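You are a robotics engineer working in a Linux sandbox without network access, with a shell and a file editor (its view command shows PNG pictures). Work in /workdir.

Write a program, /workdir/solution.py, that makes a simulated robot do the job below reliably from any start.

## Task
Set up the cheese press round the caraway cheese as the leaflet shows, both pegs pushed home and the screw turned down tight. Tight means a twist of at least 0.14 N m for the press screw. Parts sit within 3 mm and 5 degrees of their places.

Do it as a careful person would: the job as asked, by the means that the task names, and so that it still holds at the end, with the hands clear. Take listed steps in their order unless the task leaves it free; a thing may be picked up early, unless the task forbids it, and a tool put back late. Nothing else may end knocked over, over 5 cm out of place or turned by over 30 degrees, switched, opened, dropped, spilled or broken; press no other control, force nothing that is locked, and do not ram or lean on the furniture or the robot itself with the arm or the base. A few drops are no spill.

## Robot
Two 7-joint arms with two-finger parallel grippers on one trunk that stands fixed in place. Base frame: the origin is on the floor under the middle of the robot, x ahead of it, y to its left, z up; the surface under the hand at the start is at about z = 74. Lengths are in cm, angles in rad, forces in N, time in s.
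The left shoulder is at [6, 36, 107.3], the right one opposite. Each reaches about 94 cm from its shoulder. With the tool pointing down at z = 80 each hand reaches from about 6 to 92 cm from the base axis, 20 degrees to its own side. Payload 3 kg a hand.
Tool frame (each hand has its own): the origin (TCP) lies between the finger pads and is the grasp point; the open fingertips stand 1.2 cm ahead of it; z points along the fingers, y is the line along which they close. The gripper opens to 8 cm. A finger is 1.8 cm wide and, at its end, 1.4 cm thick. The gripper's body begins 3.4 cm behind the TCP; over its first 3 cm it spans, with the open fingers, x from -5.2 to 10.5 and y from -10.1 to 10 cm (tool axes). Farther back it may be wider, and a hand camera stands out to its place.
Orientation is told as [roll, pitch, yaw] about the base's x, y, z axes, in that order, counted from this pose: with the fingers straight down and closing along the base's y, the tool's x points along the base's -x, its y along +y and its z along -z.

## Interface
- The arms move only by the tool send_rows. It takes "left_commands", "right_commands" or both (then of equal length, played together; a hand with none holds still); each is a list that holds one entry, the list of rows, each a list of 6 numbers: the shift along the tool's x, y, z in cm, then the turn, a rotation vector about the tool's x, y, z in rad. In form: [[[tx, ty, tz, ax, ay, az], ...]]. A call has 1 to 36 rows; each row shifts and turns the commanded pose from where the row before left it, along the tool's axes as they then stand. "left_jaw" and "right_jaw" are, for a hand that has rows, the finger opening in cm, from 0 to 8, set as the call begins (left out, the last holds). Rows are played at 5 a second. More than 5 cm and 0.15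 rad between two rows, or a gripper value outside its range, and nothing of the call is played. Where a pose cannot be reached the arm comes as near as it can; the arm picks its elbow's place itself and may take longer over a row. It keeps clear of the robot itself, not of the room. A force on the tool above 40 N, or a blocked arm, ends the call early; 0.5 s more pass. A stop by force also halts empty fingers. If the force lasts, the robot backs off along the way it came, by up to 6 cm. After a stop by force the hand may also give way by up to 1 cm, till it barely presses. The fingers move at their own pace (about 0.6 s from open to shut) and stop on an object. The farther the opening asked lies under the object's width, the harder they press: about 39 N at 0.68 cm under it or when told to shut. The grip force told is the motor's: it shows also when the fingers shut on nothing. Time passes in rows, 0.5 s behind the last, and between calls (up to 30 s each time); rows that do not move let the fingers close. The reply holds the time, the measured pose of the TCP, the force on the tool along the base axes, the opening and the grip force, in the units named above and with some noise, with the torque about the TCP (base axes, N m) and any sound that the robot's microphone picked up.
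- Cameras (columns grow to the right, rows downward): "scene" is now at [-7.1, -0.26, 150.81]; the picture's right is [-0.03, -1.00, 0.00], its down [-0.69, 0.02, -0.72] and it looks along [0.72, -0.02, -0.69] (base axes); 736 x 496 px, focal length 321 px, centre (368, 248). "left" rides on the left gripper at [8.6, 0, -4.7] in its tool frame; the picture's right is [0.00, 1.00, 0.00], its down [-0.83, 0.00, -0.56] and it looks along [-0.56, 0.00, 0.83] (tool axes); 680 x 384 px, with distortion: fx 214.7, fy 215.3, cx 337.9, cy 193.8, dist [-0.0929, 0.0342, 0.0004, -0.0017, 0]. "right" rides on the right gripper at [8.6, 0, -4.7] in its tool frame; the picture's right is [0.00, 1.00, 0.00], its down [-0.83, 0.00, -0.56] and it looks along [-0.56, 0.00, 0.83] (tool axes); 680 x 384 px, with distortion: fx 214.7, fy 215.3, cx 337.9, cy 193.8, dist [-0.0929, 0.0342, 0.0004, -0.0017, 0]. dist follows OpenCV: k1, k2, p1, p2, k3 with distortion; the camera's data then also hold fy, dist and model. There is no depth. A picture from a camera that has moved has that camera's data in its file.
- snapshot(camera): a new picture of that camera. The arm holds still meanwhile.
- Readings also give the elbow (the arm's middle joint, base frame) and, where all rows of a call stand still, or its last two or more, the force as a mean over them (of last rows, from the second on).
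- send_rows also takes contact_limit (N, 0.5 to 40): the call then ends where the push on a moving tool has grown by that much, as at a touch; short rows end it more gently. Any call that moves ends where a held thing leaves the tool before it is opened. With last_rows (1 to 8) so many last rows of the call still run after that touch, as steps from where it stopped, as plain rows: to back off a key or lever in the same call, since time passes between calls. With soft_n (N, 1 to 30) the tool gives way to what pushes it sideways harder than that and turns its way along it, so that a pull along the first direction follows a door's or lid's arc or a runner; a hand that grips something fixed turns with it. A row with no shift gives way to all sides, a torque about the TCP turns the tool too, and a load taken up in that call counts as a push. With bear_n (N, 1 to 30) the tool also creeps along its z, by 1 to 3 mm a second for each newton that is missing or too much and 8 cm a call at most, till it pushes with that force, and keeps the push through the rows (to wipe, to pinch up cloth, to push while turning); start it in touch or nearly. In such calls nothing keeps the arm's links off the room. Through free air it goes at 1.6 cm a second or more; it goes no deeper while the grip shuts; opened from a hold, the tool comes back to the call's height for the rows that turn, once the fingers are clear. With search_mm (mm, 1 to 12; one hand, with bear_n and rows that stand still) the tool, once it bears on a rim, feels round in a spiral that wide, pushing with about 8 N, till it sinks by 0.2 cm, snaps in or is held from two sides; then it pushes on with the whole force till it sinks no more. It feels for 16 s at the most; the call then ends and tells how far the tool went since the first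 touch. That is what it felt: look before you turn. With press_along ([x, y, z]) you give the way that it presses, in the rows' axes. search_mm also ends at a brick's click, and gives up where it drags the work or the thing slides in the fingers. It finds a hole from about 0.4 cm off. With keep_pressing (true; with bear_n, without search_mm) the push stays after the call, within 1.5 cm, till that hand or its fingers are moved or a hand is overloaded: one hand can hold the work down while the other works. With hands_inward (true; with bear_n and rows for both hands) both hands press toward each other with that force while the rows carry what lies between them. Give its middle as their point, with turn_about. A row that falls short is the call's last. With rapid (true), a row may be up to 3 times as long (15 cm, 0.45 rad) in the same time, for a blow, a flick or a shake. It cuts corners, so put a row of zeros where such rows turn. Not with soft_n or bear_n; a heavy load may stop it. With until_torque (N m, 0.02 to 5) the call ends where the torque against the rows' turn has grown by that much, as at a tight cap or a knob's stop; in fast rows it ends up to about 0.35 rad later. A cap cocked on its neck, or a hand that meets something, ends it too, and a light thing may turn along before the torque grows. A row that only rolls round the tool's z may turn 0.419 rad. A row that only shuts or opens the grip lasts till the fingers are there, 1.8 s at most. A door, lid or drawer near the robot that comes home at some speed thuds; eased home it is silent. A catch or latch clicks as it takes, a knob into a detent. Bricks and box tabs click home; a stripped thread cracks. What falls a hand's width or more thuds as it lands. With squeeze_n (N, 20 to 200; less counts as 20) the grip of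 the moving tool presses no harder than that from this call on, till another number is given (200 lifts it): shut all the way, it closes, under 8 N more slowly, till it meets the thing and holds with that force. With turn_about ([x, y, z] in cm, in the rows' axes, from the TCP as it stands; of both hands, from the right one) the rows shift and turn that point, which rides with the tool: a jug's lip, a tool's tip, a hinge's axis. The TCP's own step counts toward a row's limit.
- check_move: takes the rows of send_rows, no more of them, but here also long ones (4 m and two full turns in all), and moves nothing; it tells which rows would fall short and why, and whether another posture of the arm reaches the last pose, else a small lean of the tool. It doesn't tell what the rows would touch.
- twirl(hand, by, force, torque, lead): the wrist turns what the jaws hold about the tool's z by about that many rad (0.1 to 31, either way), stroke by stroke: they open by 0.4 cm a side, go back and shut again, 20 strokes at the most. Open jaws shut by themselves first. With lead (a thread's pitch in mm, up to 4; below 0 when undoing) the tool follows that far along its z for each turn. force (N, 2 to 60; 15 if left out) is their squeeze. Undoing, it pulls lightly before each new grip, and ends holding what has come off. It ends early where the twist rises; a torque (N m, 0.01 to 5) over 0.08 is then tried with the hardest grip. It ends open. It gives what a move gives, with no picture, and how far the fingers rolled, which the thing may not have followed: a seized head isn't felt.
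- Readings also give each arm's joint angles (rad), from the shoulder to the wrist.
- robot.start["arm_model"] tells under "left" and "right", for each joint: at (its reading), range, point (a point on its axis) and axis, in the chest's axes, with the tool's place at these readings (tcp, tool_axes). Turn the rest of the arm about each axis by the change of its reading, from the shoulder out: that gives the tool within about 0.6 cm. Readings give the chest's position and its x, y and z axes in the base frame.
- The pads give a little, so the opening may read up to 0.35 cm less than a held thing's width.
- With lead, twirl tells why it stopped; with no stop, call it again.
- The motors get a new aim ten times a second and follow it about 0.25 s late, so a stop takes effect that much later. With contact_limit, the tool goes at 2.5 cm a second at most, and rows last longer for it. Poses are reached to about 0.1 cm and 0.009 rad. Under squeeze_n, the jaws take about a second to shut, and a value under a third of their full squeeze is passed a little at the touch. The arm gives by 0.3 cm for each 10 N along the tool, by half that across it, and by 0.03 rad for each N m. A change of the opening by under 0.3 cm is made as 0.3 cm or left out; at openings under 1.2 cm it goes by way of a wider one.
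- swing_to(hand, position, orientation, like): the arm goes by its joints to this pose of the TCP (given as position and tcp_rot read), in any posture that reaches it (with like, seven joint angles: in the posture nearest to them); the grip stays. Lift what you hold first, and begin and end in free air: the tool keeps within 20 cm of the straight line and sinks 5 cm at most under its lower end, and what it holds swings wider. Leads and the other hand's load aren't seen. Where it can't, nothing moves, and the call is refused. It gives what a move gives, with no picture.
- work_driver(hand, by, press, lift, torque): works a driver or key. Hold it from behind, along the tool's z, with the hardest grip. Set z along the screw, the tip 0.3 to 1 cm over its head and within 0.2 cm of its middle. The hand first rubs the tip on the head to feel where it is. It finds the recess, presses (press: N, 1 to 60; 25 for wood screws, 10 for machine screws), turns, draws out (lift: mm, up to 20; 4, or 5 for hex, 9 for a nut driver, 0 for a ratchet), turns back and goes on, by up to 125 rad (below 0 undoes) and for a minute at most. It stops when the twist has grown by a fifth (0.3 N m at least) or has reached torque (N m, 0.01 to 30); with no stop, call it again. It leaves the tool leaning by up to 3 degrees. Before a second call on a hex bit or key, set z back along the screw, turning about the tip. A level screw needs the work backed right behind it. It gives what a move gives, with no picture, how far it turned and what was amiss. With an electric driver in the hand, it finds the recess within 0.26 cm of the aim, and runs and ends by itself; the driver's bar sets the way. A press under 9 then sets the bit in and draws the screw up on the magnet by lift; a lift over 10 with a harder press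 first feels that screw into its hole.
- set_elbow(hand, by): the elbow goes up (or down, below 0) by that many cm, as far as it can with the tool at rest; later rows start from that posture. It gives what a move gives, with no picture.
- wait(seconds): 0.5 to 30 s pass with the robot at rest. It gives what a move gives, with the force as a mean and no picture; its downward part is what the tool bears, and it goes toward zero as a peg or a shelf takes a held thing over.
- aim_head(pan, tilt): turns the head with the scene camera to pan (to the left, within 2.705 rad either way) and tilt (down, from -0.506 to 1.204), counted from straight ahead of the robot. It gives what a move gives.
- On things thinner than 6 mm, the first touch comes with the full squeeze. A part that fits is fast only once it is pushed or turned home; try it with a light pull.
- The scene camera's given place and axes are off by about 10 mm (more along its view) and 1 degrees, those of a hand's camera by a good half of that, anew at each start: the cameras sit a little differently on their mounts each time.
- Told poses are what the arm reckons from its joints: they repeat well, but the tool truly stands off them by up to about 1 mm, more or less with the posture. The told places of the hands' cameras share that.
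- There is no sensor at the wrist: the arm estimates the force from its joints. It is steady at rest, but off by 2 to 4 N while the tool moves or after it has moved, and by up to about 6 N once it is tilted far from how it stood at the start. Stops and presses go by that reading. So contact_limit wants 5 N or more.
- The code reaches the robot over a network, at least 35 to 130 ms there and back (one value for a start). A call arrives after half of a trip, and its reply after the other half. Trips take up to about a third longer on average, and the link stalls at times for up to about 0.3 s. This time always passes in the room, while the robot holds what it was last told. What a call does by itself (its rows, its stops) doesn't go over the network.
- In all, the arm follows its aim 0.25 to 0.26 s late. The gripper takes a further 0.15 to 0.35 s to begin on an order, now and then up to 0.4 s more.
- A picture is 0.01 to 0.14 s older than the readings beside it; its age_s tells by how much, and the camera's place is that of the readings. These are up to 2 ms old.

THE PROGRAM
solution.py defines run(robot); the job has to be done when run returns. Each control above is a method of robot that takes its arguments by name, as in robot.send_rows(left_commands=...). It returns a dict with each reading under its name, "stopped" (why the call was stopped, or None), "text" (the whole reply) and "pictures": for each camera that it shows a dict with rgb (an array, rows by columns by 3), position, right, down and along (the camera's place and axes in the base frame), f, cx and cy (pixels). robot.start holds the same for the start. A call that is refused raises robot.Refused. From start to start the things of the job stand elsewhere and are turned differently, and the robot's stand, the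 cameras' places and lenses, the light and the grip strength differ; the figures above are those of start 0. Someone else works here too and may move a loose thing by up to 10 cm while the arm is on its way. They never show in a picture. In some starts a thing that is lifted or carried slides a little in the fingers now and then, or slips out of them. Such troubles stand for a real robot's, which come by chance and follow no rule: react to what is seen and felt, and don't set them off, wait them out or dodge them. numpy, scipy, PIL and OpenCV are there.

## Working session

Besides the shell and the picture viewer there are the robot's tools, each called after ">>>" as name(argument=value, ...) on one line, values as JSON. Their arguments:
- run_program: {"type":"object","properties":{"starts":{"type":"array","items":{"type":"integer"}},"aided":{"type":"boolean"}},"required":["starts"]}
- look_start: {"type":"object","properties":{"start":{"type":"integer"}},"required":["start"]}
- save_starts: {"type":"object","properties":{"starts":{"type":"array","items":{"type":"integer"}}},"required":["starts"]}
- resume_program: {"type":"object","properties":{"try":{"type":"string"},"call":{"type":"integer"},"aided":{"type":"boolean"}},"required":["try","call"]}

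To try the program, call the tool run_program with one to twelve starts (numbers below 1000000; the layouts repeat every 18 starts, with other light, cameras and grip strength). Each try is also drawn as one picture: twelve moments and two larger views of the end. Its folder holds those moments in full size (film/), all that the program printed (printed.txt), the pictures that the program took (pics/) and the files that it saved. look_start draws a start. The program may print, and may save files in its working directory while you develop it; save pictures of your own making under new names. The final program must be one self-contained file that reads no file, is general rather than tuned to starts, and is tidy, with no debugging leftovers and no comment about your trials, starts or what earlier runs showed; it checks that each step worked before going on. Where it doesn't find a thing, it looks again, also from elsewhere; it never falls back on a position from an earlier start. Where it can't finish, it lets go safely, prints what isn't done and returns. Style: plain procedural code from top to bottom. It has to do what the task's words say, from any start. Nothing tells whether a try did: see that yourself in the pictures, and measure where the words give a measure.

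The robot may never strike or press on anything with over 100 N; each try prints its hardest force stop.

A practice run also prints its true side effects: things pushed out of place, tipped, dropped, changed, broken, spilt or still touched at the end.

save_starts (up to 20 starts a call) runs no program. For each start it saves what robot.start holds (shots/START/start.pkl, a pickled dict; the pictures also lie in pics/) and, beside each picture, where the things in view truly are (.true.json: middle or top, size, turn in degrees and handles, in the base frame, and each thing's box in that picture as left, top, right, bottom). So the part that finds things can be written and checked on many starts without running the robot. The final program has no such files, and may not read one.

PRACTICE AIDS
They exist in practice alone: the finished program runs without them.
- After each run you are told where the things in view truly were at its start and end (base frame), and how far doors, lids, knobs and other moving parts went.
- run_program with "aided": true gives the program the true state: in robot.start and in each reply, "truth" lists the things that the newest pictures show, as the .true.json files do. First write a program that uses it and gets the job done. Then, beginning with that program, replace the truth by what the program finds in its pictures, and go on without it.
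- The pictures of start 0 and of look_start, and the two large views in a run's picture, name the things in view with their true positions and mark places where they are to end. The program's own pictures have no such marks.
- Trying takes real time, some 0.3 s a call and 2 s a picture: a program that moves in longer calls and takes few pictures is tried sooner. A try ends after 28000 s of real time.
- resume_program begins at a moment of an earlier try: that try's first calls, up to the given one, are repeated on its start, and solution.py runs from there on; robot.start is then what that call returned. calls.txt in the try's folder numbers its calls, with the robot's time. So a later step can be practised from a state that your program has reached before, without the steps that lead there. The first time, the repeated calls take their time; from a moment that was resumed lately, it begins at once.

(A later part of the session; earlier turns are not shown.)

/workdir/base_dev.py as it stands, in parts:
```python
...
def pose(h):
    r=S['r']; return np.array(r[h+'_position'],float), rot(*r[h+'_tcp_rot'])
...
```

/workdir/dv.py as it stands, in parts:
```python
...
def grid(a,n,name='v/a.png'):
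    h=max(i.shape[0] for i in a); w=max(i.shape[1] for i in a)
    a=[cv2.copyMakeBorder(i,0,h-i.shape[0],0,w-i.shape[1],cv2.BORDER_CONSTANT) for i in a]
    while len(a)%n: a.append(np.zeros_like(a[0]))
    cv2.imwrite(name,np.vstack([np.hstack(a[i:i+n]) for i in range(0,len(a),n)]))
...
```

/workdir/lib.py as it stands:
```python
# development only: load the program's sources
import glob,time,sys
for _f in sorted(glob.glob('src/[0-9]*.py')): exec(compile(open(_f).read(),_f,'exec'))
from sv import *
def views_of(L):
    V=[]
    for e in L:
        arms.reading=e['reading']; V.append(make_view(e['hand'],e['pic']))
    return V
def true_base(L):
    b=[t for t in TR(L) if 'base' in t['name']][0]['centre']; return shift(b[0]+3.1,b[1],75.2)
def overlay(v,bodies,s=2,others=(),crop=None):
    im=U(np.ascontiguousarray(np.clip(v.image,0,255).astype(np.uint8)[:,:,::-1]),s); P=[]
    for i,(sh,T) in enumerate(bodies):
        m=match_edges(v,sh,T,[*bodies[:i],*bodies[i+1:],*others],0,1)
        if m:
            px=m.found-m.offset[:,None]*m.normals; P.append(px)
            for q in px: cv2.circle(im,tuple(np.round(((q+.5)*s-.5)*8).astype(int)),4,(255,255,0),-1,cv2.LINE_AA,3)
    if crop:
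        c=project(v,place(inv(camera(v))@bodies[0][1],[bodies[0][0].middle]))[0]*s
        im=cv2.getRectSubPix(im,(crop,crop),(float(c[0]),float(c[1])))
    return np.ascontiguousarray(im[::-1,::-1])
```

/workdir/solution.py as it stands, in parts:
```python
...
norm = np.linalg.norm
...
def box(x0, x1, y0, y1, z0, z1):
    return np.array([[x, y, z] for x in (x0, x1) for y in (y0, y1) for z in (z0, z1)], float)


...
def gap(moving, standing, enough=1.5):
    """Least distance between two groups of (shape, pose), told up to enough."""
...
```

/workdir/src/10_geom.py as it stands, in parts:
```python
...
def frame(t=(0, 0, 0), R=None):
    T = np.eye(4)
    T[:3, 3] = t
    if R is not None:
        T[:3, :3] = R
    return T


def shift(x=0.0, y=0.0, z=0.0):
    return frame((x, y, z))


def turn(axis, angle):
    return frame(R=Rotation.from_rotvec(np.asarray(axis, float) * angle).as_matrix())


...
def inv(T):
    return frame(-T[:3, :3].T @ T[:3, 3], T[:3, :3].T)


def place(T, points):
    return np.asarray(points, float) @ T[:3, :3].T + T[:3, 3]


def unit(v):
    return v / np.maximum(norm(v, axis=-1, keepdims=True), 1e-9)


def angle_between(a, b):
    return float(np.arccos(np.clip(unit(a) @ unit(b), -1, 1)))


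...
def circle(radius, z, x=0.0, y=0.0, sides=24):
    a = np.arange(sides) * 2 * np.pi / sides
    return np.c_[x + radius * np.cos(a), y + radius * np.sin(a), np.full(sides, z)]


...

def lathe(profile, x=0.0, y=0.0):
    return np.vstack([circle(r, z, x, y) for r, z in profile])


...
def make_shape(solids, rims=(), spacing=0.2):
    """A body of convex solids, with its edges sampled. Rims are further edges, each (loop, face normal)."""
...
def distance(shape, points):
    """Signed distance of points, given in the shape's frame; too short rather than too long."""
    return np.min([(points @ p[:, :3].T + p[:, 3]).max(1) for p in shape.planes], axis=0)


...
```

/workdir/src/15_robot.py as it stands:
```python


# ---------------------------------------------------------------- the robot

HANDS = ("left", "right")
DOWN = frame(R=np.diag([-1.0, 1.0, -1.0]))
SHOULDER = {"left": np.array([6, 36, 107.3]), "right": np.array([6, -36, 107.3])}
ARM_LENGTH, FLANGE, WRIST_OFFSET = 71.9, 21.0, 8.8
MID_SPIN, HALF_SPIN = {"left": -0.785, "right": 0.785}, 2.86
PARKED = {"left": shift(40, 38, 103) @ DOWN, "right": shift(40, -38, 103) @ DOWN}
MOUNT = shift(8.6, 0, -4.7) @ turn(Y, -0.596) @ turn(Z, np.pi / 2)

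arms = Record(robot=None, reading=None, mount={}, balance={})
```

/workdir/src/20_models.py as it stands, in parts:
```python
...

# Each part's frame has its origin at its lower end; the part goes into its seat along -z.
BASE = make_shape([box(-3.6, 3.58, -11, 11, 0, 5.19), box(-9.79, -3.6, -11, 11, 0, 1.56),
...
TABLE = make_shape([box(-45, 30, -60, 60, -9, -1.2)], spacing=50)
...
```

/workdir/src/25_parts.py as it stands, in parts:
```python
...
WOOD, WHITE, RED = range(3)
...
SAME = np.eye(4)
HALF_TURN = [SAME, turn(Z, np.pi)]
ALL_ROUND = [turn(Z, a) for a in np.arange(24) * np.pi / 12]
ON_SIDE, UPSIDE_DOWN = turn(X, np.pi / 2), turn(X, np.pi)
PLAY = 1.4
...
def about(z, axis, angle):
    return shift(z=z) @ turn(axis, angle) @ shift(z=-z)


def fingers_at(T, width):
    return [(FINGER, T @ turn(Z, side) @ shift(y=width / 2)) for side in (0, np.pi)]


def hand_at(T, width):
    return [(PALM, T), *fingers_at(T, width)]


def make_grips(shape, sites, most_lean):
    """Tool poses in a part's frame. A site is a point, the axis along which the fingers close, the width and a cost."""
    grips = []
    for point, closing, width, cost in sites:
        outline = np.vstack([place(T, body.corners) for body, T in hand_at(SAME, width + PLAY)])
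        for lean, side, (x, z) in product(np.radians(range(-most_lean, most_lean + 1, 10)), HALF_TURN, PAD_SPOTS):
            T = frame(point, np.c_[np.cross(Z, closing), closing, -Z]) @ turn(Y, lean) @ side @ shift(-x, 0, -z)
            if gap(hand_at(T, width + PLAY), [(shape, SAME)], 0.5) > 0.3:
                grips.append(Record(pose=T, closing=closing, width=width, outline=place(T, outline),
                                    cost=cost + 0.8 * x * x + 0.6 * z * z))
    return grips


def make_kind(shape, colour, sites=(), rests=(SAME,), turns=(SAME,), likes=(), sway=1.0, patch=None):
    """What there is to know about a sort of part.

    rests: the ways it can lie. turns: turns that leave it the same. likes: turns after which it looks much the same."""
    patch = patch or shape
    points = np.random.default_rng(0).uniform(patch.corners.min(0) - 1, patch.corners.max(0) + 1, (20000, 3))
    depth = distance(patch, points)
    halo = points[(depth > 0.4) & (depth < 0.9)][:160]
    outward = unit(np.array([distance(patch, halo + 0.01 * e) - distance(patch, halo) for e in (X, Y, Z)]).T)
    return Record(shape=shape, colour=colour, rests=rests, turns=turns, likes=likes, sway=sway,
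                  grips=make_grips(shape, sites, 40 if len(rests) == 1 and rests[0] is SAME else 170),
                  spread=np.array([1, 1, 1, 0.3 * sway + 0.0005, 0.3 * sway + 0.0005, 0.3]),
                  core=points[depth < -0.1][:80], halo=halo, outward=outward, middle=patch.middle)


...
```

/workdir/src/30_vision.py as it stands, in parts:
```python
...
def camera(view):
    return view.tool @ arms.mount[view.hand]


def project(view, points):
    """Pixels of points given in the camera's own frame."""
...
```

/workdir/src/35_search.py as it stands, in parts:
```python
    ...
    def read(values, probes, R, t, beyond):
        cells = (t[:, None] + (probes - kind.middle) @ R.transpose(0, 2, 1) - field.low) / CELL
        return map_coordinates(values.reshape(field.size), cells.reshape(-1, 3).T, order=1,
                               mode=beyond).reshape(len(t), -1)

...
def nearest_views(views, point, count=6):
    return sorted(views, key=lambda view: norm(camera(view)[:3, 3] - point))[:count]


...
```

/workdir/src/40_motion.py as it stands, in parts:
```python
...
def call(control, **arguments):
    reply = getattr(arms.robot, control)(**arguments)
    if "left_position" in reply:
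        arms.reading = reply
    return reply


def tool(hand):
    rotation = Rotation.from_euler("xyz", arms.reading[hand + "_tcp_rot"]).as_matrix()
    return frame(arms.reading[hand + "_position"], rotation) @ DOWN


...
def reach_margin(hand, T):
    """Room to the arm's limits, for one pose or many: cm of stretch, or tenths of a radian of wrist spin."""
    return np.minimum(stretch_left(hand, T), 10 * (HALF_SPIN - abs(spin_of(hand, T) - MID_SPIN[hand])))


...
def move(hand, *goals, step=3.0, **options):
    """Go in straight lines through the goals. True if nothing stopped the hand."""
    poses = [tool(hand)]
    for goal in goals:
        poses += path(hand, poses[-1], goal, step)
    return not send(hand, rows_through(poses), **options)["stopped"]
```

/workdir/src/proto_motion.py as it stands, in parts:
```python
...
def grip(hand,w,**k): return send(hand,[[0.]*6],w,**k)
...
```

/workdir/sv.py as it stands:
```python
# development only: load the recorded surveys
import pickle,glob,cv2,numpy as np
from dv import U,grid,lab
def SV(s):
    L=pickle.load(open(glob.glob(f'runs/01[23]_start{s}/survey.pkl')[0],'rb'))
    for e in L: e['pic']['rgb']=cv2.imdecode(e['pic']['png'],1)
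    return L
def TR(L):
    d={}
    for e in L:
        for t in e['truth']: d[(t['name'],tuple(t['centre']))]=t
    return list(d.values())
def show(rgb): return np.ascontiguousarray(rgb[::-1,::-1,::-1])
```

```bash
cd /workdir && python - <<'EOF'
def sub(f,a,b):
    s=open(f).read(); assert a in s,(f,a); open(f,'w').write(s.replace(a,b,1))
sub('src/25_parts.py','''            if gap(hand_at(T, width + PLAY), [(shape, SAME)], 0.5) > 0.3:''','''            if gap(fingers_at(T, width), [(shape, SAME)]) > -0.15 and gap([(PALM, T)], [(shape, SAME)]) > 0.4:''')
EOF
cat > src/45_plan.py <<'EOF'


# ---------------------------------------------------------------- choosing grips

STAND_OFF = 6.0
world = Record(bench=None, base=None, things=[], fitted=[])


def body(thing):
    return thing.kind.shape, thing.pose


def bodies(but=None):
    return [(BOARD, world.bench), (TABLE, world.bench)] + [body(thing) for thing in world.things if thing is not but]


def make_stop(thing, grips, pose, way_out):
    """A pose at which the part is to be taken or left, with the cost of each hand, grip and turn of the part there."""
    turned = pose @ np.array(thing.kind.turns)
    tools = turned @ np.array([grip.pose for grip in grips])[:, None]
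    lowest = (np.array([grip.outline for grip in grips]) @ turned[:, 2, :3].T).min(1) + turned[:, 2, 3]
    tilt = np.arccos(np.clip(-tools[..., 2, 2], -1, 1))
    passed = (tools, tools @ shift(z=-STAND_OFF), frame(way_out) @ tools)
    reach = np.array([np.min([reach_margin(hand, T) for T in passed], axis=0) for hand in HANDS])
    possible = (reach > 0.5) & (tilt < 1.4) & (lowest > place(pose, thing.kind.shape.corners)[:, 2].min() + 0.05)
    return Record(pose=pose, way_out=way_out, tools=tools, checked=np.zeros(tilt.shape, bool),
                  cost=np.where(possible, tilt ** 2 + 1 / np.maximum(reach, 0.5), np.inf))


def crowding(thing, T, width, way_out):
    """The cost of how near the hand comes to other things on its ways to and from T."""
    room, standing = 1.0, bodies(thing)
    for U in [T @ shift(z=-back) for back in (0, 2, 4, STAND_OFF)] + [frame(way_out * k) @ T for k in (0.4, 1)]:
        room = min(gap(fingers_at(U, width + PLAY), standing, room), gap([(PALM, U)], standing) - 0.4)
        if room < 0.1:
            return np.inf
    return 0.08 / room


def best_carry(thing, grips, own_cost, start, end):
    """The cheapest way to take the part at one stop and leave it at another."""
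    while True:
        total = own_cost + start.cost.min(2) + end.cost.min(2)
        h, g = np.unravel_index(total.argmin(), total.shape)
        chosen = [(stop, stop.cost[h, g].argmin()) for stop in (start, end)]
        unchecked = [(stop, s) for stop, s in chosen if not stop.checked[g, s]]
        if np.isinf(total[h, g]) or not unchecked:
            return Record(cost=total[h, g], hand=HANDS[h], grip=grips[g], way_out=end.way_out,
                          taken=thing.kind.turns[chosen[0][1]], goal=end.pose @ thing.kind.turns[chosen[1][1]])
        for stop, s in unchecked:
            stop.cost[:, g, s] += crowding(thing, stop.tools[g, s], grips[g].width, stop.way_out)
            stop.checked[g, s] = True


def rest_stops(thing, grips):
    """The ways to lay the part on a free spot of the table, before the work board."""
    spots = [place(world.bench, (-24, y, -1.2)) for y in (-8, 4, -20, 16)]
    spot = max(spots, key=lambda p: min(14, *(norm(T[:2, 3] - p[:2]) for _, T in bodies(thing))))
    stops = []
    for rest, yaw in product(thing.kind.steady, np.arange(12) * np.pi / 6):
        T = turn(Z, yaw) @ rest @ frame(-thing.kind.middle)
        stops.append(make_stop(thing, grips, frame(spot - Z * place(T, thing.kind.shape.corners)[:, 2].min()) @ T, 2 * Z))
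    return stops


def blindness(grip):
    """The cost of a poor view of the part's lower end, which has to be aimed."""
    eye = grip.pose @ MOUNT
    if angle_between(-eye[:3, 3], eye[:3, 2]) > 0.68:
        return 2.0
    return min(2.0, 0.08 / max(np.sin(angle_between(eye[:3, 3], Z)) ** 2, 0.01))


def plan_carry(thing, goal, way_out):
    """The first carry on the cheapest way to the goal: straight there, or by way of one or two rests on the table."""
    grips = thing.kind.grips
    plain = np.array([grip.cost for grip in grips])
    aimed = plain + [blindness(grip) for grip in grips]
    start, end = make_stop(thing, grips, thing.pose, 4 * Z), make_stop(thing, grips, goal, way_out)
    routes = [[best_carry(thing, grips, aimed, start, end)]]
    if routes[0][0].cost > 3:
        legs = [(rest, best_carry(thing, grips, plain, start, rest), best_carry(thing, grips, aimed, rest, end))
                for rest in rest_stops(thing, grips)]
        routes += [[first, last] for _, first, last in legs]
        if all(np.isinf(carry.cost + route[0].cost) for route in routes for carry in route[-1:]):
            routes += [[first, best_carry(thing, grips, plain, a, b), last] for (a, first, _), (b, _, last)
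                       in product(legs, legs) if np.isfinite(first.cost + last.cost)]
    route = min(routes, key=lambda route: sum(carry.cost + 0.5 for carry in route))
    route[0].final, route[0].route = len(route) == 1, route
    return route[0] if all(np.isfinite(carry.cost) for carry in route) else None
EOF
python - <<'EOF'
def sub(f,a,b):
    s=open(f).read(); assert a in s,(f,a); open(f,'w').write(s.replace(a,b,1))
import os; os.chdir('/workdir')
s=open('src/25_parts.py').read()
a=s.index('def make_kind(')
s=s[:a]+'''def make_kind(shape, colour, sites=(), steady=(SAME,), unsteady=(), turns=(SAME,), likes=(), sway=1.0, patch=None):
    """What there is to know about a sort of part.

    steady, unsteady: the ways it can lie. turns: turns that leave it the same.
    likes: turns after which it looks much the same. patch: the piece of it that has the colour."""
    patch, rests = patch or shape, [*steady, *unsteady]
    points = np.random.default_rng(0).uniform(patch.corners.min(0) - 1, patch.corners.max(0) + 1, (20000, 3))
    depth = distance(patch, points)
    halo = points[(depth > 0.4) & (depth < 0.9)][:160]
    outward = unit(np.array([distance(patch, halo + 0.01 * e) - distance(patch, halo) for e in (X, Y, Z)]).T)
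    return Record(shape=shape, colour=colour, steady=steady, rests=rests, turns=turns, likes=likes, sway=sway,
                  grips=make_grips(shape, sites, 170 if unsteady else 40),
                  spread=np.array([1, 1, 1, 0.3 * sway + 0.0005, 0.3 * sway + 0.0005, 0.3]),
                  core=points[depth < -0.1][:80], halo=halo, outward=outward, middle=patch.middle)


KINDS = {
    "base": make_kind(BASE, WOOD, sway=0),
    "leaflet": make_kind(LEAFLET, WHITE, sway=0, patch=make_shape([box(0.2, 1.4, -21, 21, 0, 0.8)])),
    "cup": make_kind(CUP, WHITE, [((0, 0, 2.5), Y, 5.0, 0)], [SAME, turn(X, 1.45)], [SAME, UPSIDE_DOWN], ALL_ROUND,
                     [about(1.5, axis, a) for axis in (X, Y) for a in (-0.6, 0.6, np.pi)]),
    "drain board": make_kind(DRAIN, WOOD, [((0, y, 1.0), X, 5.78, 0) for y in (-2.5, 2.5)], likes=[turn(Z, np.pi)]),
    "post": make_kind(POST, WOOD, [((0, 0, 11.2), Y, 1.74, 0), ((0, 0, 11.2), X, 1.26, 0.3),
                                   ((0, 0, 7.8), Y, 2.34, 0), ((0, 0, 7.8), X, 2.34, 0)],
                      [ON_SIDE, turn(Y, np.pi / 2)], [SAME], HALF_TURN,
                      [about(5.8, X, np.pi)] + [turn(Z, a * np.pi / 4) for a in (1, 2, 3)]),
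    "cheese": make_kind(CHEESE, WHITE, [((0, 0.5, 2.2), X, 5.0, 0)]),
    "pressing board": make_kind(LID, WOOD, [((0, 0, 1.0), X, 5.78, 0)], turns=HALF_TURN),
    "crossbar": make_kind(BAR, WOOD, [((0, 0, 1.2), X, 3.58, 0)], turns=HALF_TURN),
    "peg": make_kind(PEG, RED, [((0, 0, 5.3), Y, 1.39, 0)], [turn(X, 1.5)], [ON_SIDE], ALL_ROUND, [about(3, X, np.pi)]),
    "screw": make_kind(SCREW, RED, [((0, 0, 4.3), Y, 1.4, 0), ((0, 0, 4.2), X, 5.0, 0.3), ((0, 0, 1.3), X, 1.4, 0.5)],
                       [turn(X, 1.8)], [SAME, UPSIDE_DOWN], HALF_TURN),
}

CELL = 0.45
'''
open('src/25_parts.py','w').write(s)
EOF
cat > t_plan.py <<'EOF'
exec(open('lib.py').read())
C=pickle.load(open('v/cal.pkl','rb'))
PG=turn(Y,-np.pi/2)
ST=[('cup',shift(-6.72,0,1.6),.5),('drain board',shift(0,0,5.2),.8),('post',shift(0,8,2.7),2.5),('post',shift(0,-8,2.7),2.5),('cheese',shift(0,0,6.4),.5),('pressing board',shift(0,0,9.8),5.7),('crossbar',shift(0,0,11.8),3.7),('peg',shift(2.6,8,14.07)@PG,4.4),('peg',shift(2.6,-8,14.07)@PG,4.4),('screw',shift(0,0,12.2)@turn(Z,np.pi/2),1.4)]
for s in map(int,sys.argv[1:]):
    B,_=C[s]; world.bench=B; world.things=[Record(name=k,kind=KINDS[k],pose=T) for k,T in [('base',B)]+pickle.load(open(f'v/res{s}.pkl','rb'))]
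    done=[]; o=[]; t0=time.time()
    for k,G,d in ST:
        G=B@G; th=min([t for t in world.things if t.name==k and id(t) not in done],key=lambda t:norm(t.pose[:3,3]-G[:3,3])); done.append(id(th))
        p=plan_carry(th,G,G[:3,2]*(d+.8))
        if p is None: o.append(k+' NONE')
        else:
            tl=lambda T:np.degrees(np.arccos(-T[2,2]))
            o.append(k[:4]+' '+'>'.join(f"{c.hand[0]}{c.cost:.1f}w{c.grip.width:.0f}t{tl(c.goal@c.grip.pose):.0f}" for c in p.route))
        th.pose=G
    print(s,B[:2,3].round().astype(int),'|'.join(o),f'{time.time()-t0:.0f}s',flush=True)
EOF
export OMP_NUM_THREADS=1 OPENBLAS_NUM_THREADS=1; (timeout 560 python t_plan.py 0 1 2 3 4 5 6 7 8 > /tmp/a.txt 2>&1 &  timeout 560 python t_plan.py 9 10 11 12 13 14 15 16 17 > /tmp/b.txt 2>&1; wait); cat /tmp/a.txt /tmp/b.txt
```

```text
0 [65  1] cup r0.4w5t0|drai l0.7w6t0|post r0.7w2t10|post r0.6w2t10|chee r1.4w5t10|pres l0.7w6t0|cros l0.5w4t0|peg l1.1w1t0|peg NONE|scre r5.4w5t70 7s
1 [70  1] cup r0.7w5t10|drai l0.8w6t0|post r0.8w2t10|post r0.7w2t10|chee r1.6w5t10|pres l0.8w6t0|cros l0.6w4t0|peg NONE|peg r1.1w1t0|scre r0.7w1t10 4s
2 [70 11] cup r0.6w5t10|drai l0.7w6t0|post l1.0w2t20|post r0.7w2t10|chee r0.3w5t0>l1.0w5t10|pres l0.7w6t0|cros l0.6w4t0|peg NONE|peg NONE|scre r1.0w1t20 6s
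3 [65 11] cup r0.5w5t0|drai l0.7w6t0|post l0.8w2t10|post r0.6w2t10|chee r1.8w5t10|pres l0.6w6t0|cros l0.5w4t0|peg l1.1w1t0|peg NONE|scre r1.2w1t17>r5.5w5t70 7s
4 [75 11] cup r0.7w5t10|drai l0.8w6t0|post l1.8w2t40|post r0.9w2t20|chee r0.4w5t0>l1.1w5t10|pres l1.0w6t0|cros l0.6w4t0|peg l1.1w1t0|peg l1.2w1t10|scre r1.3w1t3>r5.3w5t70 6s
5 [75 11] cup r0.6w5t10|drai l0.8w6t0|post l1.8w2t40|post r0.9w2t20|chee r0.4w5t0>l1.1w5t10|pres l1.0w6t0|cros l0.6w4t0|peg l1.1w1t0|peg l1.2w1t0|scre r2.0w1t37>l5.4w5t70 5s
6 [75  1] cup r0.5w5t0|drai l0.9w6t0|post r1.0w2t20|post r0.8w2t10|chee r0.3w5t0>l1.7w5t10|pres l1.3w6t0|cros l0.8w4t10|peg l1.4w1t0|peg NONE|screw NONE 7s
7 [65 16] cup r0.5w5t0|drai l0.7w6t0|post l0.7w2t10|post r0.7w2t10|chee r0.3w5t0>l1.0w5t10|pres l0.6w6t0|cros l0.5w4t0|peg NONE|peg NONE|scre r1.1w5t3>r5.4w5t70 10s
8 [70  6] cup r0.5w5t0|drai l0.8w6t0|post r0.9w2t20|post r0.7w2t10|chee r2.1w5t10|pres l0.7w6t0|cros l0.6w4t0|peg NONE|peg r1.1w1t0|scre r0.8w1t10 5s
9 [70  6] cup r0.5w5t0|drai l0.8w6t0|post r0.9w2t20|post r0.7w2t10|chee r2.1w5t10|pres l0.7w6t0|cros l0.6w4t0|peg l1.1w1t0|peg NONE|scre r0.9w1t10 5s
10 [75  1] cup r0.7w5t0|drai l0.9w6t0|post r1.0w2t20|post r0.8w2t10|chee r0.3w5t0>l1.7w5t10|pres l1.3w6t0|cros l0.8w4t10|peg NONE|peg NONE|scre r6.6w5t70 9s
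11 [65 11] cup r0.5w5t0|drai l0.7w6t0|post l0.8w2t10|post r0.6w2t10|chee r1.8w5t10|pres l0.6w6t0|cros l0.5w4t0|peg l1.1w1t0|peg l1.1w1t0|scre r1.0w1t3>r5.3w5t70 5s
12 [65  1] cup r0.5w5t0|drai l0.7w6t0|post r0.7w2t10|post r0.6w2t10|chee r1.4w5t10|pres l0.7w6t0|cros l0.5w4t0|peg NONE|peg r1.1w1t0|scre r0.7w1t0 5s
13 [70 11] cup r0.5w5t0|drai l0.7w6t0|post l1.0w2t20|post r0.7w2t10|chee r0.3w5t0>l1.0w5t10|pres l0.7w6t0|cros l0.6w4t0|peg NONE|peg l1.1w1t0|screw NONE 6s
14 [65  1] cup r0.4w5t0|drai l0.7w6t0|post r0.7w2t10|post r0.6w2t10|chee r1.4w5t10|pres l0.7w6t0|cros l0.5w4t0|peg NONE|peg NONE|scre r5.3w5t70 8s
15 [75  6] cup r0.6w5t10|drai l0.8w6t0|post r1.4w2t30|post r0.9w2t10|chee r0.3w5t0>l1.2w5t10|pres l1.1w6t0|cros l0.7w4t10|peg NONE|peg NONE|scre r1.6w1t13>r5.3w5t70 8s
16 [70  6] cup r0.5w5t0|drai l0.8w6t0|post r0.9w2t20|post r0.7w2t10|chee r2.1w5t10|pres l0.7w6t0|cros l0.6w4t0|peg NONE|peg NONE|scre r1.8w1t27>r5.5w5t70 8s
17 [65 11] cup r0.5w5t0|drai l0.7w6t0|post l0.7w2t10|post r0.6w2t10|chee r1.8w5t10|pres l0.6w6t0|cros l0.5w4t0|peg l1.1w1t0|peg NONE|scre r0.8w1t10 5s
```

```bash
cd /workdir && cat > /tmp/d.py <<'EOF'
exec(open('lib.py').read())
C=pickle.load(open('v/cal.pkl','rb'))
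s=11; B,_=C[s]; world.bench=B
P=dict(pickle.load(open(f'v/res{s}.pkl','rb')))
mk=lambda k,T:Record(name=k,kind=KINDS[k],pose=B@T)
world.things=[mk('base',SAME),Record(kind=KINDS['leaflet'],pose=P['leaflet']),mk('post',shift(0,8,2.7)),mk('post',shift(0,-8,2.7)),mk('drain board',shift(0,0,5.2))]
def table(th,goal,way,sel=lambda g:True,rest=None):
    grips=th.kind.grips; a=make_stop(th,grips,th.pose,4*Z); b=make_stop(th,grips,goal,way)
    for g,gr in enumerate(grips):
        if not sel(gr): continue
        ca=[a.cost[1,g,s]+crowding(th,a.tools[g,s],gr.width,a.way_out) for s in range(a.cost.shape[2])]
        cb=[b.cost[1,g,s]+crowding(th,b.tools[g,s],gr.width,b.way_out) for s in range(a.cost.shape[2])]
        if np.isfinite(min(ca)+min(cb)): print(gr.pose[:3,2].round(2),gr.pose[:3,0].round(1),round(gr.cost,2),'bl',round(blindness(gr),2),np.round(ca,2),np.round(cb,2), reach_margin('right',b.tools[g]).round(1))
th=mk('cheese',shift(0,-19,0)); world.things.append(th)
table(th,B@shift(0,0,6.4),1.3*Z,lambda g:g.cost<0.2)
world.things[-1]=mk('crossbar',shift(0,0,11.8))
th=mk('screw',shift(-24,-8,-1.2+1.25)@turn(Z,-np.pi/2)@turn(X,1.8)@shift(z=-2.6)); world.things.append(th); print(place(th.pose,SCREW.corners)[:,2].min(),th.pose[:3,2])
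table(th,B@shift(0,0,12.2)@turn(Z,np.pi/2),2.2*Z,lambda g:g.width==5)
EOF
python /tmp/d.py
```

```text
73.74309942469561 [-0.97303911  0.00368013 -0.23061083]
```

```bash
cd /workdir && python - <<'EOF'
s=open('/tmp/d.py').read()
s=s.replace("if np.isfinite(min(ca)+min(cb)):","if sel(gr):").replace("lambda g:g.cost<0.2","lambda g:g.cost<0.13 and g.cost>0.1 and abs(g.pose[1,2])<0.4").replace("lambda g:g.width==5","lambda g:g.width==5 and g.cost>0.8 and -0.7<g.pose[2,2]<-0.45 and g.pose[1,2]<0")
s=s.replace("reach_margin('right',b.tools[g]).round(1)","a.cost[1,g].round(1),b.cost[1,g].round(1),round(place(th.pose,gr.outline)[:,2].min(),2)")
open('/tmp/d.py','w').write(s)
EOF
python /tmp/d.py
```

```text
[ 0.   -0.34 -0.94] [ 0.   0.9 -0.3] 0.12 bl 0.09 [inf] [inf] [inf] [inf] 76.2
[ 0.   -0.34 -0.94] [ 0.  -0.9  0.3] 0.12 bl 0.32 [inf] [inf] [0.2] [inf] 76.2
[ 0.   -0.17 -0.98] [ 0.   1.  -0.2] 0.12 bl 0.11 [inf] [inf] [inf] [inf] 76.33
[ 0.   -0.17 -0.98] [ 0.  -1.   0.2] 0.12 bl 0.2 [0.19] [inf] [0.1] [0.6] 76.33
[ 0.  0. -1.] [0. 1. 0.] 0.12 bl 0.13 [inf] [inf] [2.] [inf] 76.48
[ 0.  0. -1.] [ 0. -1.  0.] 0.12 bl 0.15 [0.15] [inf] [0.1] [0.2] 76.48
[ 0.    0.17 -0.98] [0.  1.  0.2] 0.12 bl 0.17 [inf] [inf] [1.1] [inf] 76.33
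[ 0.    0.17 -0.98] [ 0.  -1.  -0.2] 0.12 bl 0.11 [0.17] [inf] [0.1] [0.2] 76.33
[ 0.    0.34 -0.94] [0.  0.9 0.3] 0.12 bl 0.25 [0.97] [inf] [0.9] [inf] 76.2
[ 0.    0.34 -0.94] [ 0.  -0.9 -0.3] 0.12 bl 0.1 [0.26] [inf] [0.2] [0.2] 76.2
73.74309942469561 [-0.97303911  0.00368013 -0.23061083]
[ 0.   -0.87 -0.5 ] [ 0.   0.5 -0.9] 0.84 bl 0.08 [0.96  inf] [inf inf] [0.6 inf] [inf inf] 74.02
[ 0.   -0.87 -0.5 ] [ 0.   0.5 -0.9] 0.84 bl 0.08 [inf inf] [inf inf] [inf inf] [inf inf] 73.34
[ 0.   -0.87 -0.5 ] [ 0.  -0.5  0.9] 0.84 bl 2.0 [inf inf] [1.28  inf] [inf inf] [1.2 inf] 71.52
[ 0.   -0.87 -0.5 ] [ 0.  -0.5  0.9] 0.84 bl 2.0 [inf inf] [1.28  inf] [inf inf] [1.2 inf] 72.2
[ 0.   -0.77 -0.64] [ 0.   0.6 -0.8] 0.84 bl 0.08 [1.25  inf] [inf inf] [0.9 inf] [inf inf] 74.03
[ 0.   -0.77 -0.64] [ 0.   0.6 -0.8] 0.84 bl 0.08 [inf inf] [0.92  inf] [inf inf] [0.8 inf] 73.23
[ 0.   -0.77 -0.64] [ 0.  -0.6  0.8] 0.84 bl 2.0 [inf inf] [0.94  inf] [inf inf] [0.9 inf] 69.45
[ 0.   -0.77 -0.64] [ 0.  -0.6  0.8] 0.84 bl 2.0 [inf inf] [0.94  inf] [inf inf] [0.9 inf] 70.26
```

```bash
cd /workdir && cat > /tmp/palm.py <<'EOF'
import pickle
def run(robot):
    arms.robot=robot; arms.reading=robot.start; log=[]
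    def snap(h):
        r=call('snapshot',camera=h); p=dict(r['pictures'][h])
        log.append(dict(hand=h,pic=p,reading={k:v for k,v in arms.reading.items() if k not in('pictures','arm_model')}))
    move('left',PARKED['left']); move('right',shift(50,-15,105)@DOWN)
    R=shift(50,-15,105)@DOWN
    # the left camera looks at the right hand from its side
    for az,el,d,rz in ((-np.pi/2,1.45,30,0),(-np.pi/2,1.45,30,np.pi/2),(-np.pi/2,1.2,26,0.0)):
        move('right',turn(Z,0)@R@turn(Z,rz))
        cam=frame(place(R,[3,0,-5]))@turn(Z,az)@turn(Y,-el)@DOWN@turn(Z,np.pi/2)@shift(0,0,-d)
        print(move('left',cam@inv(MOUNT)),reach_margin('left',cam@inv(MOUNT))); snap('left')
    pickle.dump(log,open('palm.pkl','wb'))
EOF
cat src/10_geom.py src/15_robot.py src/40_motion.py /tmp/palm.py > solution.py
```

```text
(no output)
```

>>> run_program(starts=[12], aided=true)

```text
start 12: the program ran to its end; ended at 19 s after 11 calls; force stops 0; side effects: none; picture: runs/014_start12/film.png
truly, at the start (base frame, cm): whey cup middle [65.0, -28.0, 76.7], turned -90.0 degrees; drain board middle [56.4, 24.5, 76.6], turned -90.0 degrees; press post middle [73.0, -15.5, 81.7], turned -90.0 degrees; press post middle [73.0, -22.0, 81.7], turned -90.0 degrees; caraway cheese middle [65.0, -18.0, 76.9], turned -90.0 degrees; pressing board middle [73.5, 24.5, 76.6], turned -90.0 degrees; press crossbar middle [66.0, 24.5, 76.9], turned -90.0 degrees; press peg middle [55.5, -16.0, 76.8], turned -90.0 degrees; press peg middle [55.5, -23.0, 76.8], turned -90.0 degrees; press screw middle [73.0, -29.0, 77.8], turned 0.0 degrees; cheese press base middle [61.9, 1.0, 78.2], turned -90.0 degrees; dark work board middle [64.0, 1.0, 75.9], turned -90.0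 degrees; cheese press leaflet middle [90.3, -9.1, 87.3], turned -92.0 degrees
truly, at the end (base frame, cm): whey cup middle [65.0, -28.0, 76.7], turned -90.0 degrees; drain board middle [56.4, 24.5, 76.6], turned -90.0 degrees; press post middle [73.0, -15.5, 81.7], turned -90.0 degrees; press post middle [73.0, -22.0, 81.7], turned -90.0 degrees; caraway cheese middle [65.0, -18.0, 76.9], turned -90.0 degrees; pressing board middle [73.5, 24.5, 76.6], turned -90.0 degrees; press crossbar middle [66.0, 24.5, 76.9], turned -90.0 degrees; press peg middle [55.5, -16.0, 76.8], turned -90.0 degrees; press peg middle [55.5, -23.0, 76.8], turned -90.0 degrees; press screw middle [73.0, -29.0, 77.8], turned 0.0 degrees; cheese press base middle [61.9, 1.0, 78.2], turned -90.0 degrees; dark work board middle [64.0, 1.0, 75.9], turned -90.0 degrees
True 25.703250663558755
True 25.703250663558755
True 23.770460936276265
```

```bash
cd /workdir && cat > /tmp/d.py <<'EOF'
exec(open('lib.py').read())
C=pickle.load(open('v/cal.pkl','rb')); arms.mount=C[12][1]
L=pickle.load(open('runs/014_start12/palm.pkl','rb')); V=views_of(L); ims=[]
for e,v in zip(L[:2],V):
    arms.reading=e['reading']; T=tool('right'); s=4
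    im=U(np.ascontiguousarray(e['pic']['rgb'][:,:,::-1]),s)
    for sh,W in hand_at(T,8):
        px=project(v,place(inv(camera(v))@W,sh.points))
        for q in px: cv2.circle(im,tuple(np.round((q+.5)*s-.5).astype(int)),1,(0,0,255),-1)
    q=project(v,place(inv(camera(v))@T,[MOUNT[:3,3]]))[0]; cv2.circle(im,tuple(np.round((q+.5)*s-.5).astype(int)),4,(0,255,0),-1)
    c=project(v,place(inv(camera(v))@T,[[2,0,-7]]))[0]*s
    ims.append(cv2.getRectSubPix(im,(850,800),(float(c[0]),float(c[1])))[::-1,::-1])
grid(ims,2)
EOF
python /tmp/d.py
```

```text
(no output)
```

View /workdir/v/a.png

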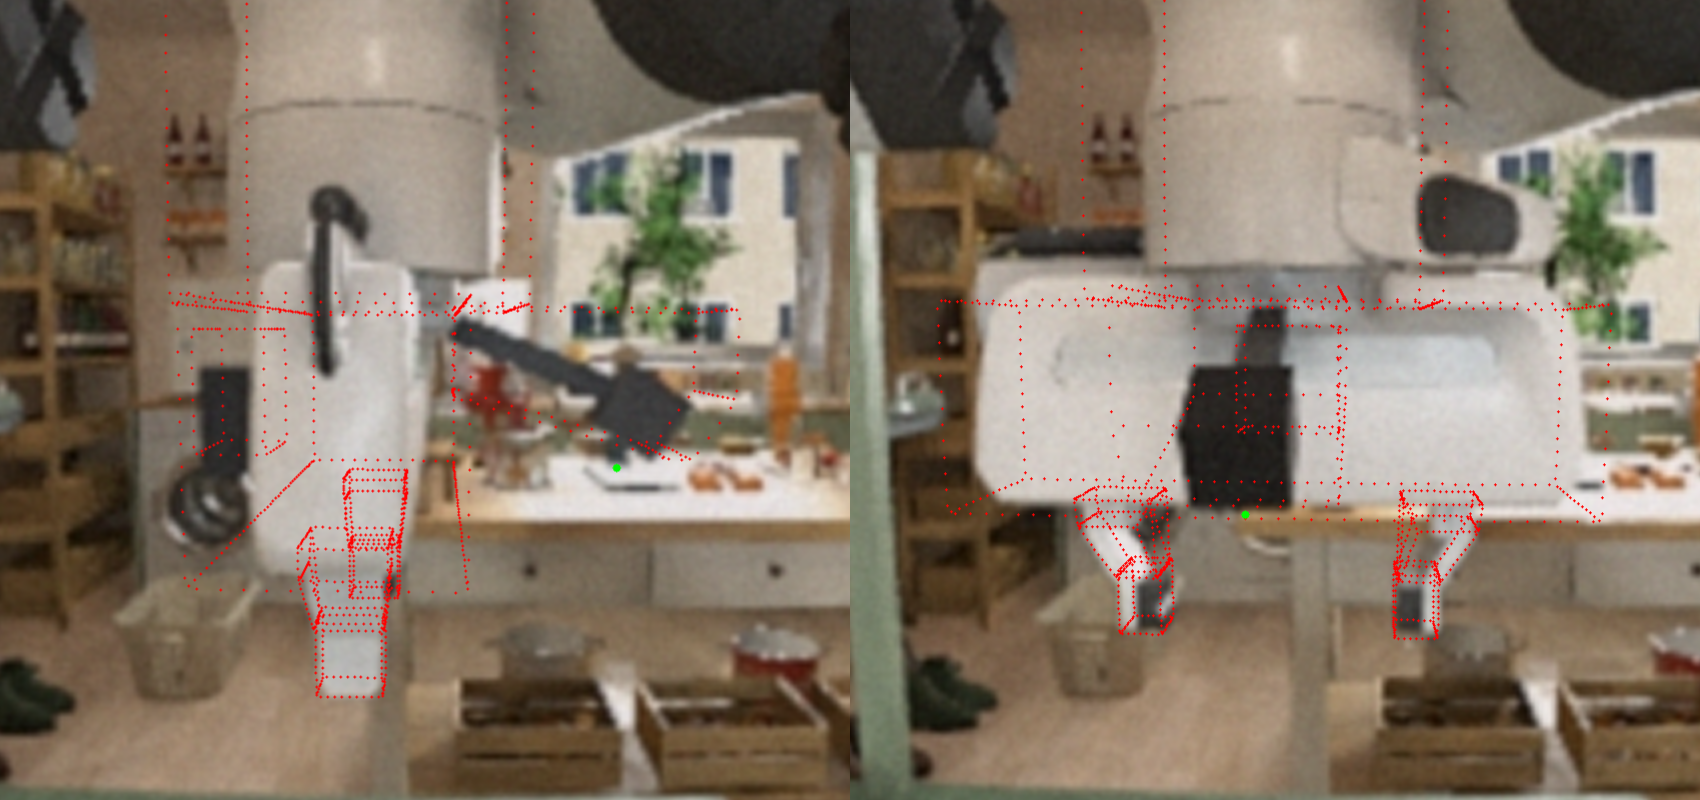

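```bash
cd /workdir && python - <<'EOF'
s=open('/tmp/d.py').read()
s=s.replace("zip(L[:2],V)","zip(L[2:],V[2:])").replace("grid(ims,2)","sc=cv2.imread('start0/pics/000_scene.png'); ims.append(U(sc[120:320,250:580],3)); grid(ims,2)")
open('/tmp/d.py','w').write(s)
EOF
python /tmp/d.py
```

```text
(no output)
```

View /workdir/v/a.png

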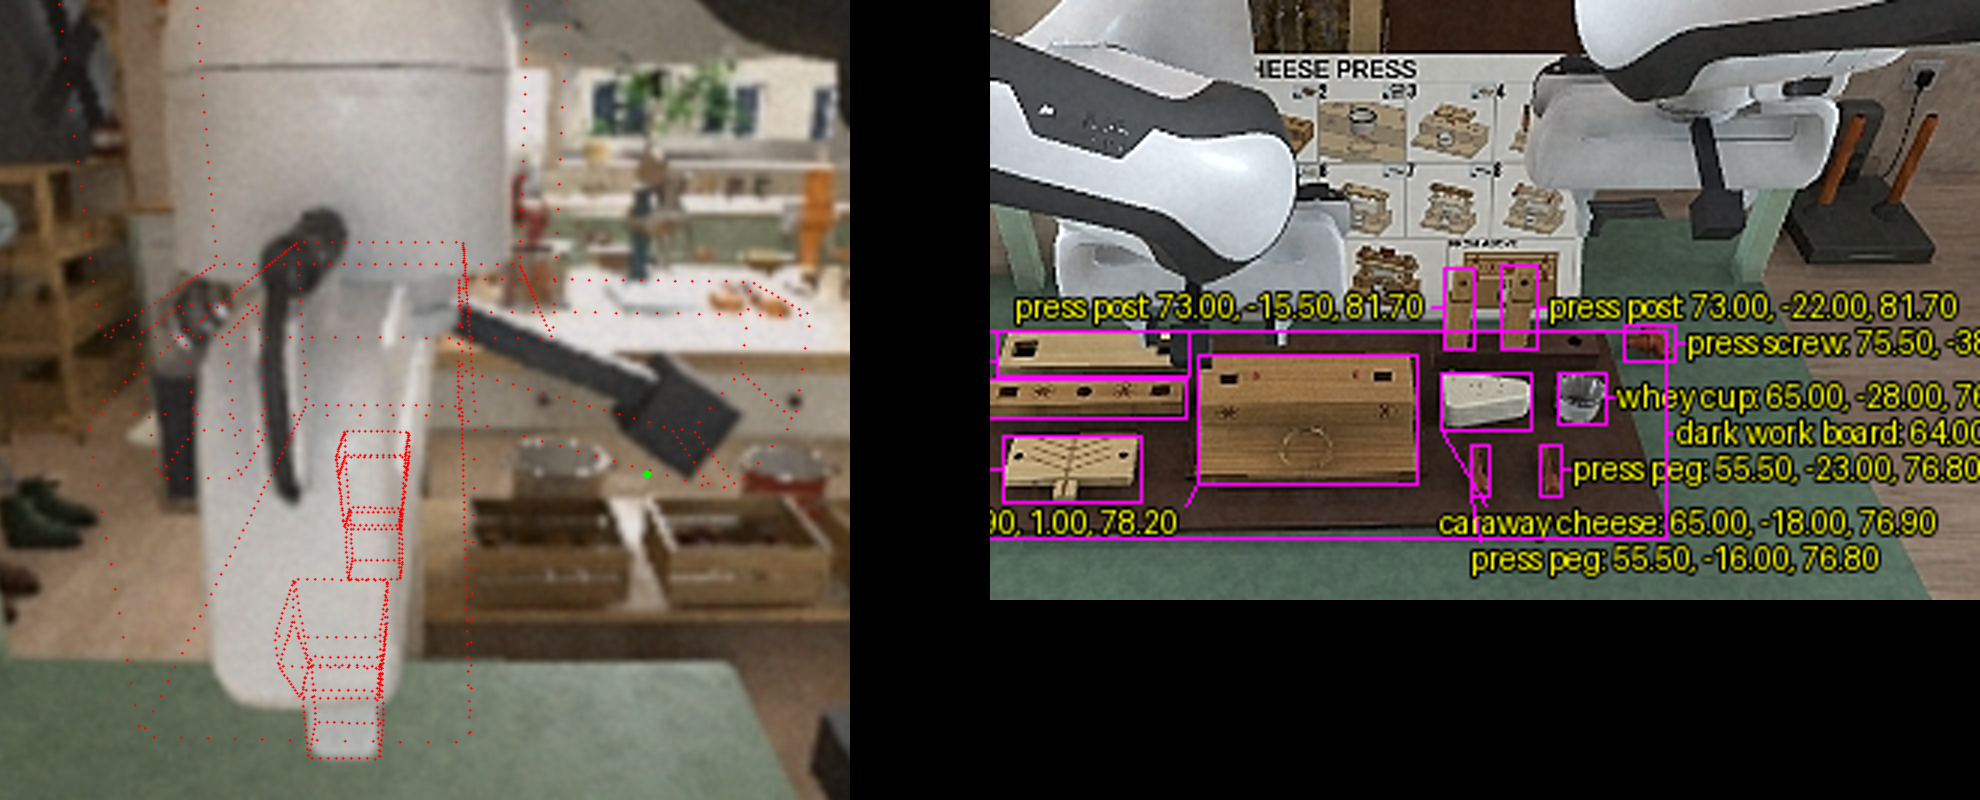

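```bash
cd /workdir && python - <<'EOF'
def sub(f,a,b):
    s=open(f).read(); assert a in s,(f,a); open(f,'w').write(s.replace(a,b,1))
s=open('src/20_models.py').read()
a=s.index('PALM = '); b=s.index("# Each part's frame")
s=s[:a]+'''PALM = make_shape([box(-2.1, 2.1, -10.2, 10.2, -10, -3.4), box(-5.3, -2, -1.9, 1.9, -9.3, -5.3),
                   prism([(7.6, -6.3), (9.8, -5.0), (11.2, -6.9), (8.9, -8.4)], 1.6),
                   prism([(2, -10.5), (2, -9.3), (8, -6.8), (8.5, -7.8)], 0.7),
                   box(-5, 5, -5, 5, -24, -10)], spacing=0.5)

'''+s[b:]
open('src/20_models.py','w').write(s)
sub('src/10_geom.py','def lathe(','''def prism(outline, half_y):
    return np.array([[x, y, z] for x, z in outline for y in (-half_y, half_y)])


def lathe(''')
sub('src/45_plan.py','(lowest > place(pose, thing.kind.shape.corners)[:, 2].min() + 0.05)','(lowest > place(world.bench, TABLE.corners)[:, 2].max() + 0.1)')
sub('src/25_parts.py','[((0, 0.5, 2.2), X, 5.0, 0)]','[((0, 0.5, 2.4), X, 5.0, 0)]')
sub('src/25_parts.py','[((0, 0, 5.3), Y, 1.39, 0)]','[((0, 0, 5.3), Y, 1.39, 0)]')
EOF
export OMP_NUM_THREADS=1 OPENBLAS_NUM_THREADS=1; (timeout 560 python t_plan.py 0 1 2 3 4 5 6 7 8 > /tmp/a.txt 2>&1 &  timeout 560 python t_plan.py 9 10 11 12 13 14 15 16 17 > /tmp/b.txt 2>&1; wait); cat /tmp/a.txt /tmp/b.txt | cut -d'|' -f1,3,5,8- 
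```

```text
0 [65  1] cup r0.4w5t0|post r0.7w2t10|chee r1.8w5t10|peg l0.9w1t0|peg r1.0w1t0|scre r3.4w5t60 9s
1 [70  1] cup r0.7w5t10|post r0.8w2t10|chee r2.0w5t10|peg l1.0w1t0|peg r0.9w1t0|scre r0.7w1t10 7s
2 [70 11] cup r0.6w5t10|post l1.0w2t20|chee r0.3w5t0>l1.0w5t10|peg l0.9w1t0|peg l0.9w1t0|scre r1.0w1t10 8s
3 [65 11] cup r0.5w5t0|post l0.8w2t10|chee r2.2w5t10|peg l0.9w1t0|peg l0.9w1t0|scre r1.2w1t17>l3.0w5t50 10s
4 [75 11] cup r0.7w5t10|post l1.8w2t40|chee r0.4w5t0>l1.1w5t10|peg l0.9w1t0|peg r1.0w1t15|scre r2.8w5t50 7s
5 [75 11] cup r0.6w5t10|post l1.8w2t40|chee r0.4w5t0>l1.1w5t10|peg l0.9w1t0|peg r1.0w1t15|scre r2.0w1t37>r3.1w5t50 9s
6 [75  1] cup r0.5w5t0|post r1.0w2t20|chee r0.3w5t0>l1.6w5t10|peg r1.1w1t15|peg r1.0w1t0|screw NONE 10s
7 [65 16] cup r0.5w5t0|post l0.7w2t10|chee r0.3w5t0>l1.0w5t10|peg l1.0w1t0|peg l0.9w1t0|scre r3.2w5t50 11s
8 [70  6] cup r0.5w5t0|post r0.9w2t20|chee r2.6w5t10|peg l0.9w1t0|peg r0.9w1t0|scre r0.8w1t10 7s
9 [70  6] cup r0.5w5t0|post r0.9w2t20|chee r2.5w5t10|peg l0.9w1t0|peg r1.0w1t0|scre r0.9w1t10 7s
10 [75  1] cup r0.7w5t0|post r1.0w2t20|chee r0.3w5t0>l1.6w5t10|peg l1.1w1t0|peg r1.0w1t0|screw NONE 10s
11 [65 11] cup r0.5w5t0|post l0.8w2t10|chee r2.2w5t10|peg l0.9w1t0|peg l0.8w1t0|screw NONE 8s
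12 [65  1] cup r0.4w5t0|post r0.7w2t10|chee r1.8w5t10|peg l1.0w1t0|peg r0.9w1t0|scre r0.7w1t0 8s
13 [70 11] cup r0.5w5t0|post l1.0w2t20|chee r0.3w5t0>l1.0w5t10|peg l0.9w1t0|peg l0.9w1t0|screw NONE 8s
14 [65  1] cup r0.4w5t0|post r0.7w2t10|chee r1.8w5t10|peg l1.0w1t0|peg r1.0w1t0|scre r3.2w5t50 10s
15 [75  6] cup r0.6w5t10|post r1.4w2t30|chee r0.3w5t0>l1.2w5t10|peg l1.0w1t0|peg r1.0w1t0|screw NONE 8s
16 [70  6] cup r0.5w5t0|post r0.9w2t20|chee r2.6w5t10|peg l0.9w1t0|peg r1.0w1t0|scre r1.8w1t27>l3.0w5t50 10s
17 [65 11] cup r0.5w5t0|post l0.7w2t10|chee r2.2w5t10|peg l0.9w1t0|peg l0.9w1t0|scre r0.8w1t10 7s
```

```bash
cd /workdir && python - <<'EOF'
def sub(f,a,b):
    s=open(f).read(); assert a in s,(f,a); open(f,'w').write(s.replace(a,b,1))
sub('src/25_parts.py','[((0, 0.5, 2.4), X, 5.0, 0)]','[((0, y, 2.4), X, 4.8 + 0.4 * y, 0.1 * (y - 0.5) ** 2) for y in (0.5, -0.3, -1)]')
EOF
cat > /tmp/d.py <<'EOF'
exec(open('lib.py').read())
C=pickle.load(open('v/cal.pkl','rb'))
for s in (11,6,13):
    B,_=C[s]; world.bench=B
    P=dict(pickle.load(open(f'v/res{s}.pkl','rb')))
    mk=lambda k,T:Record(name=k,kind=KINDS[k],pose=B@T)
    th=Record(kind=KINDS['screw'],pose=P['screw'])
    world.things=[mk('base',SAME),Record(kind=KINDS['leaflet'],pose=P['leaflet']),th]
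    grips=th.kind.grips; a=make_stop(th,grips,th.pose,4*Z)
    print(s,'low',place(th.pose,SCREW.corners)[:,2].min().round(2),np.isfinite(a.cost[1]).sum())
    for w,site in ((5,0.3),(1.4,0.5)):
        rows=[(a.cost[1,g,k]+gr.cost,crowding(th,a.tools[g,k],gr.width,a.way_out),g,k) for g,gr in enumerate(grips) for k in range(2) if gr.width==w and abs(gr.closing[0])>.5 and np.isfinite(a.cost[1,g,k])]
        print(w,len(rows),sum(np.isfinite(r[1]) for r in rows),np.round(sorted(rows)[:3],2).tolist())
EOF
python /tmp/d.py
```

```text
11 low 73.9 146
5 20 0 [[0.72, inf, 354.0, 0.0], [0.72, inf, 723.0, 1.0], [0.82, inf, 714.0, 1.0]]
1.4 126 114 [[0.69, 0.1, 1014.0, 1.0], [0.69, 0.1, 883.0, 0.0], [0.7, 0.11, 871.0, 0.0]]
6 low 73.8 96
5 8 0 [[1.28, inf, 324.0, 0.0], [1.28, inf, 330.0, 0.0], [1.28, inf, 753.0, 1.0]]
1.4 88 0 [[0.87, inf, 870.0, 0.0], [0.87, inf, 876.0, 0.0], [0.87, inf, 1019.0, 1.0]]
13 low 73.94 0
5 0 0 []
1.4 0 0 []
```

```bash
cd /workdir && for r in 007 008 009 010 011; do echo $r $(ls runs/${r}_start12/*.pkl | xargs -n1 basename | tr '\n' ' '); done; cat > /tmp/d.py <<'EOF'
exec(open('lib.py').read())
C=pickle.load(open('v/cal.pkl','rb')); ims=[]
for s in (5,11,14,3):
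    L=SV(s); V=views_of(L); B,arms.mount=C[s]; T=dict(pickle.load(open(f'v/res{s}.pkl','rb')))['screw']
    for v in nearest_views(V,T[:3,3],2):
        ims.append(overlay(v,[(SCREW,T)],6,crop=380))
grid(ims,4)
EOF
python /tmp/d.py
```

```text
007 cb1.pkl cb2.pkl cb3.pkl ch0.pkl ch1.pkl ch2.pkl ch3.pkl ch_s.pkl cup0.pkl cup1.pkl cup2.pkl pb1.pkl pb2.pkl pb3.pkl pe00.pkl pe01.pkl pe02.pkl pe03.pkl pe04.pkl pe10.pkl pe11.pkl pe12.pkl pe13.pkl pe14.pkl
008 sc1.pkl sc2.pkl sc2l.pkl sc3.pkl sc3l.pkl sc4.pkl sc5.pkl sc5l.pkl
009 sc0.pkl sc1.pkl sc2.pkl sc3.pkl sc4.pkl sc5.pkl sc6.pkl sc7.pkl sc8.pkl
010 sc0.pkl sc1.pkl sc2.pkl
011 ab0.pkl ab1.pkl ab2.pkl ab3.pkl p50.pkl p51.pkl p52.pkl p53.pkl
```

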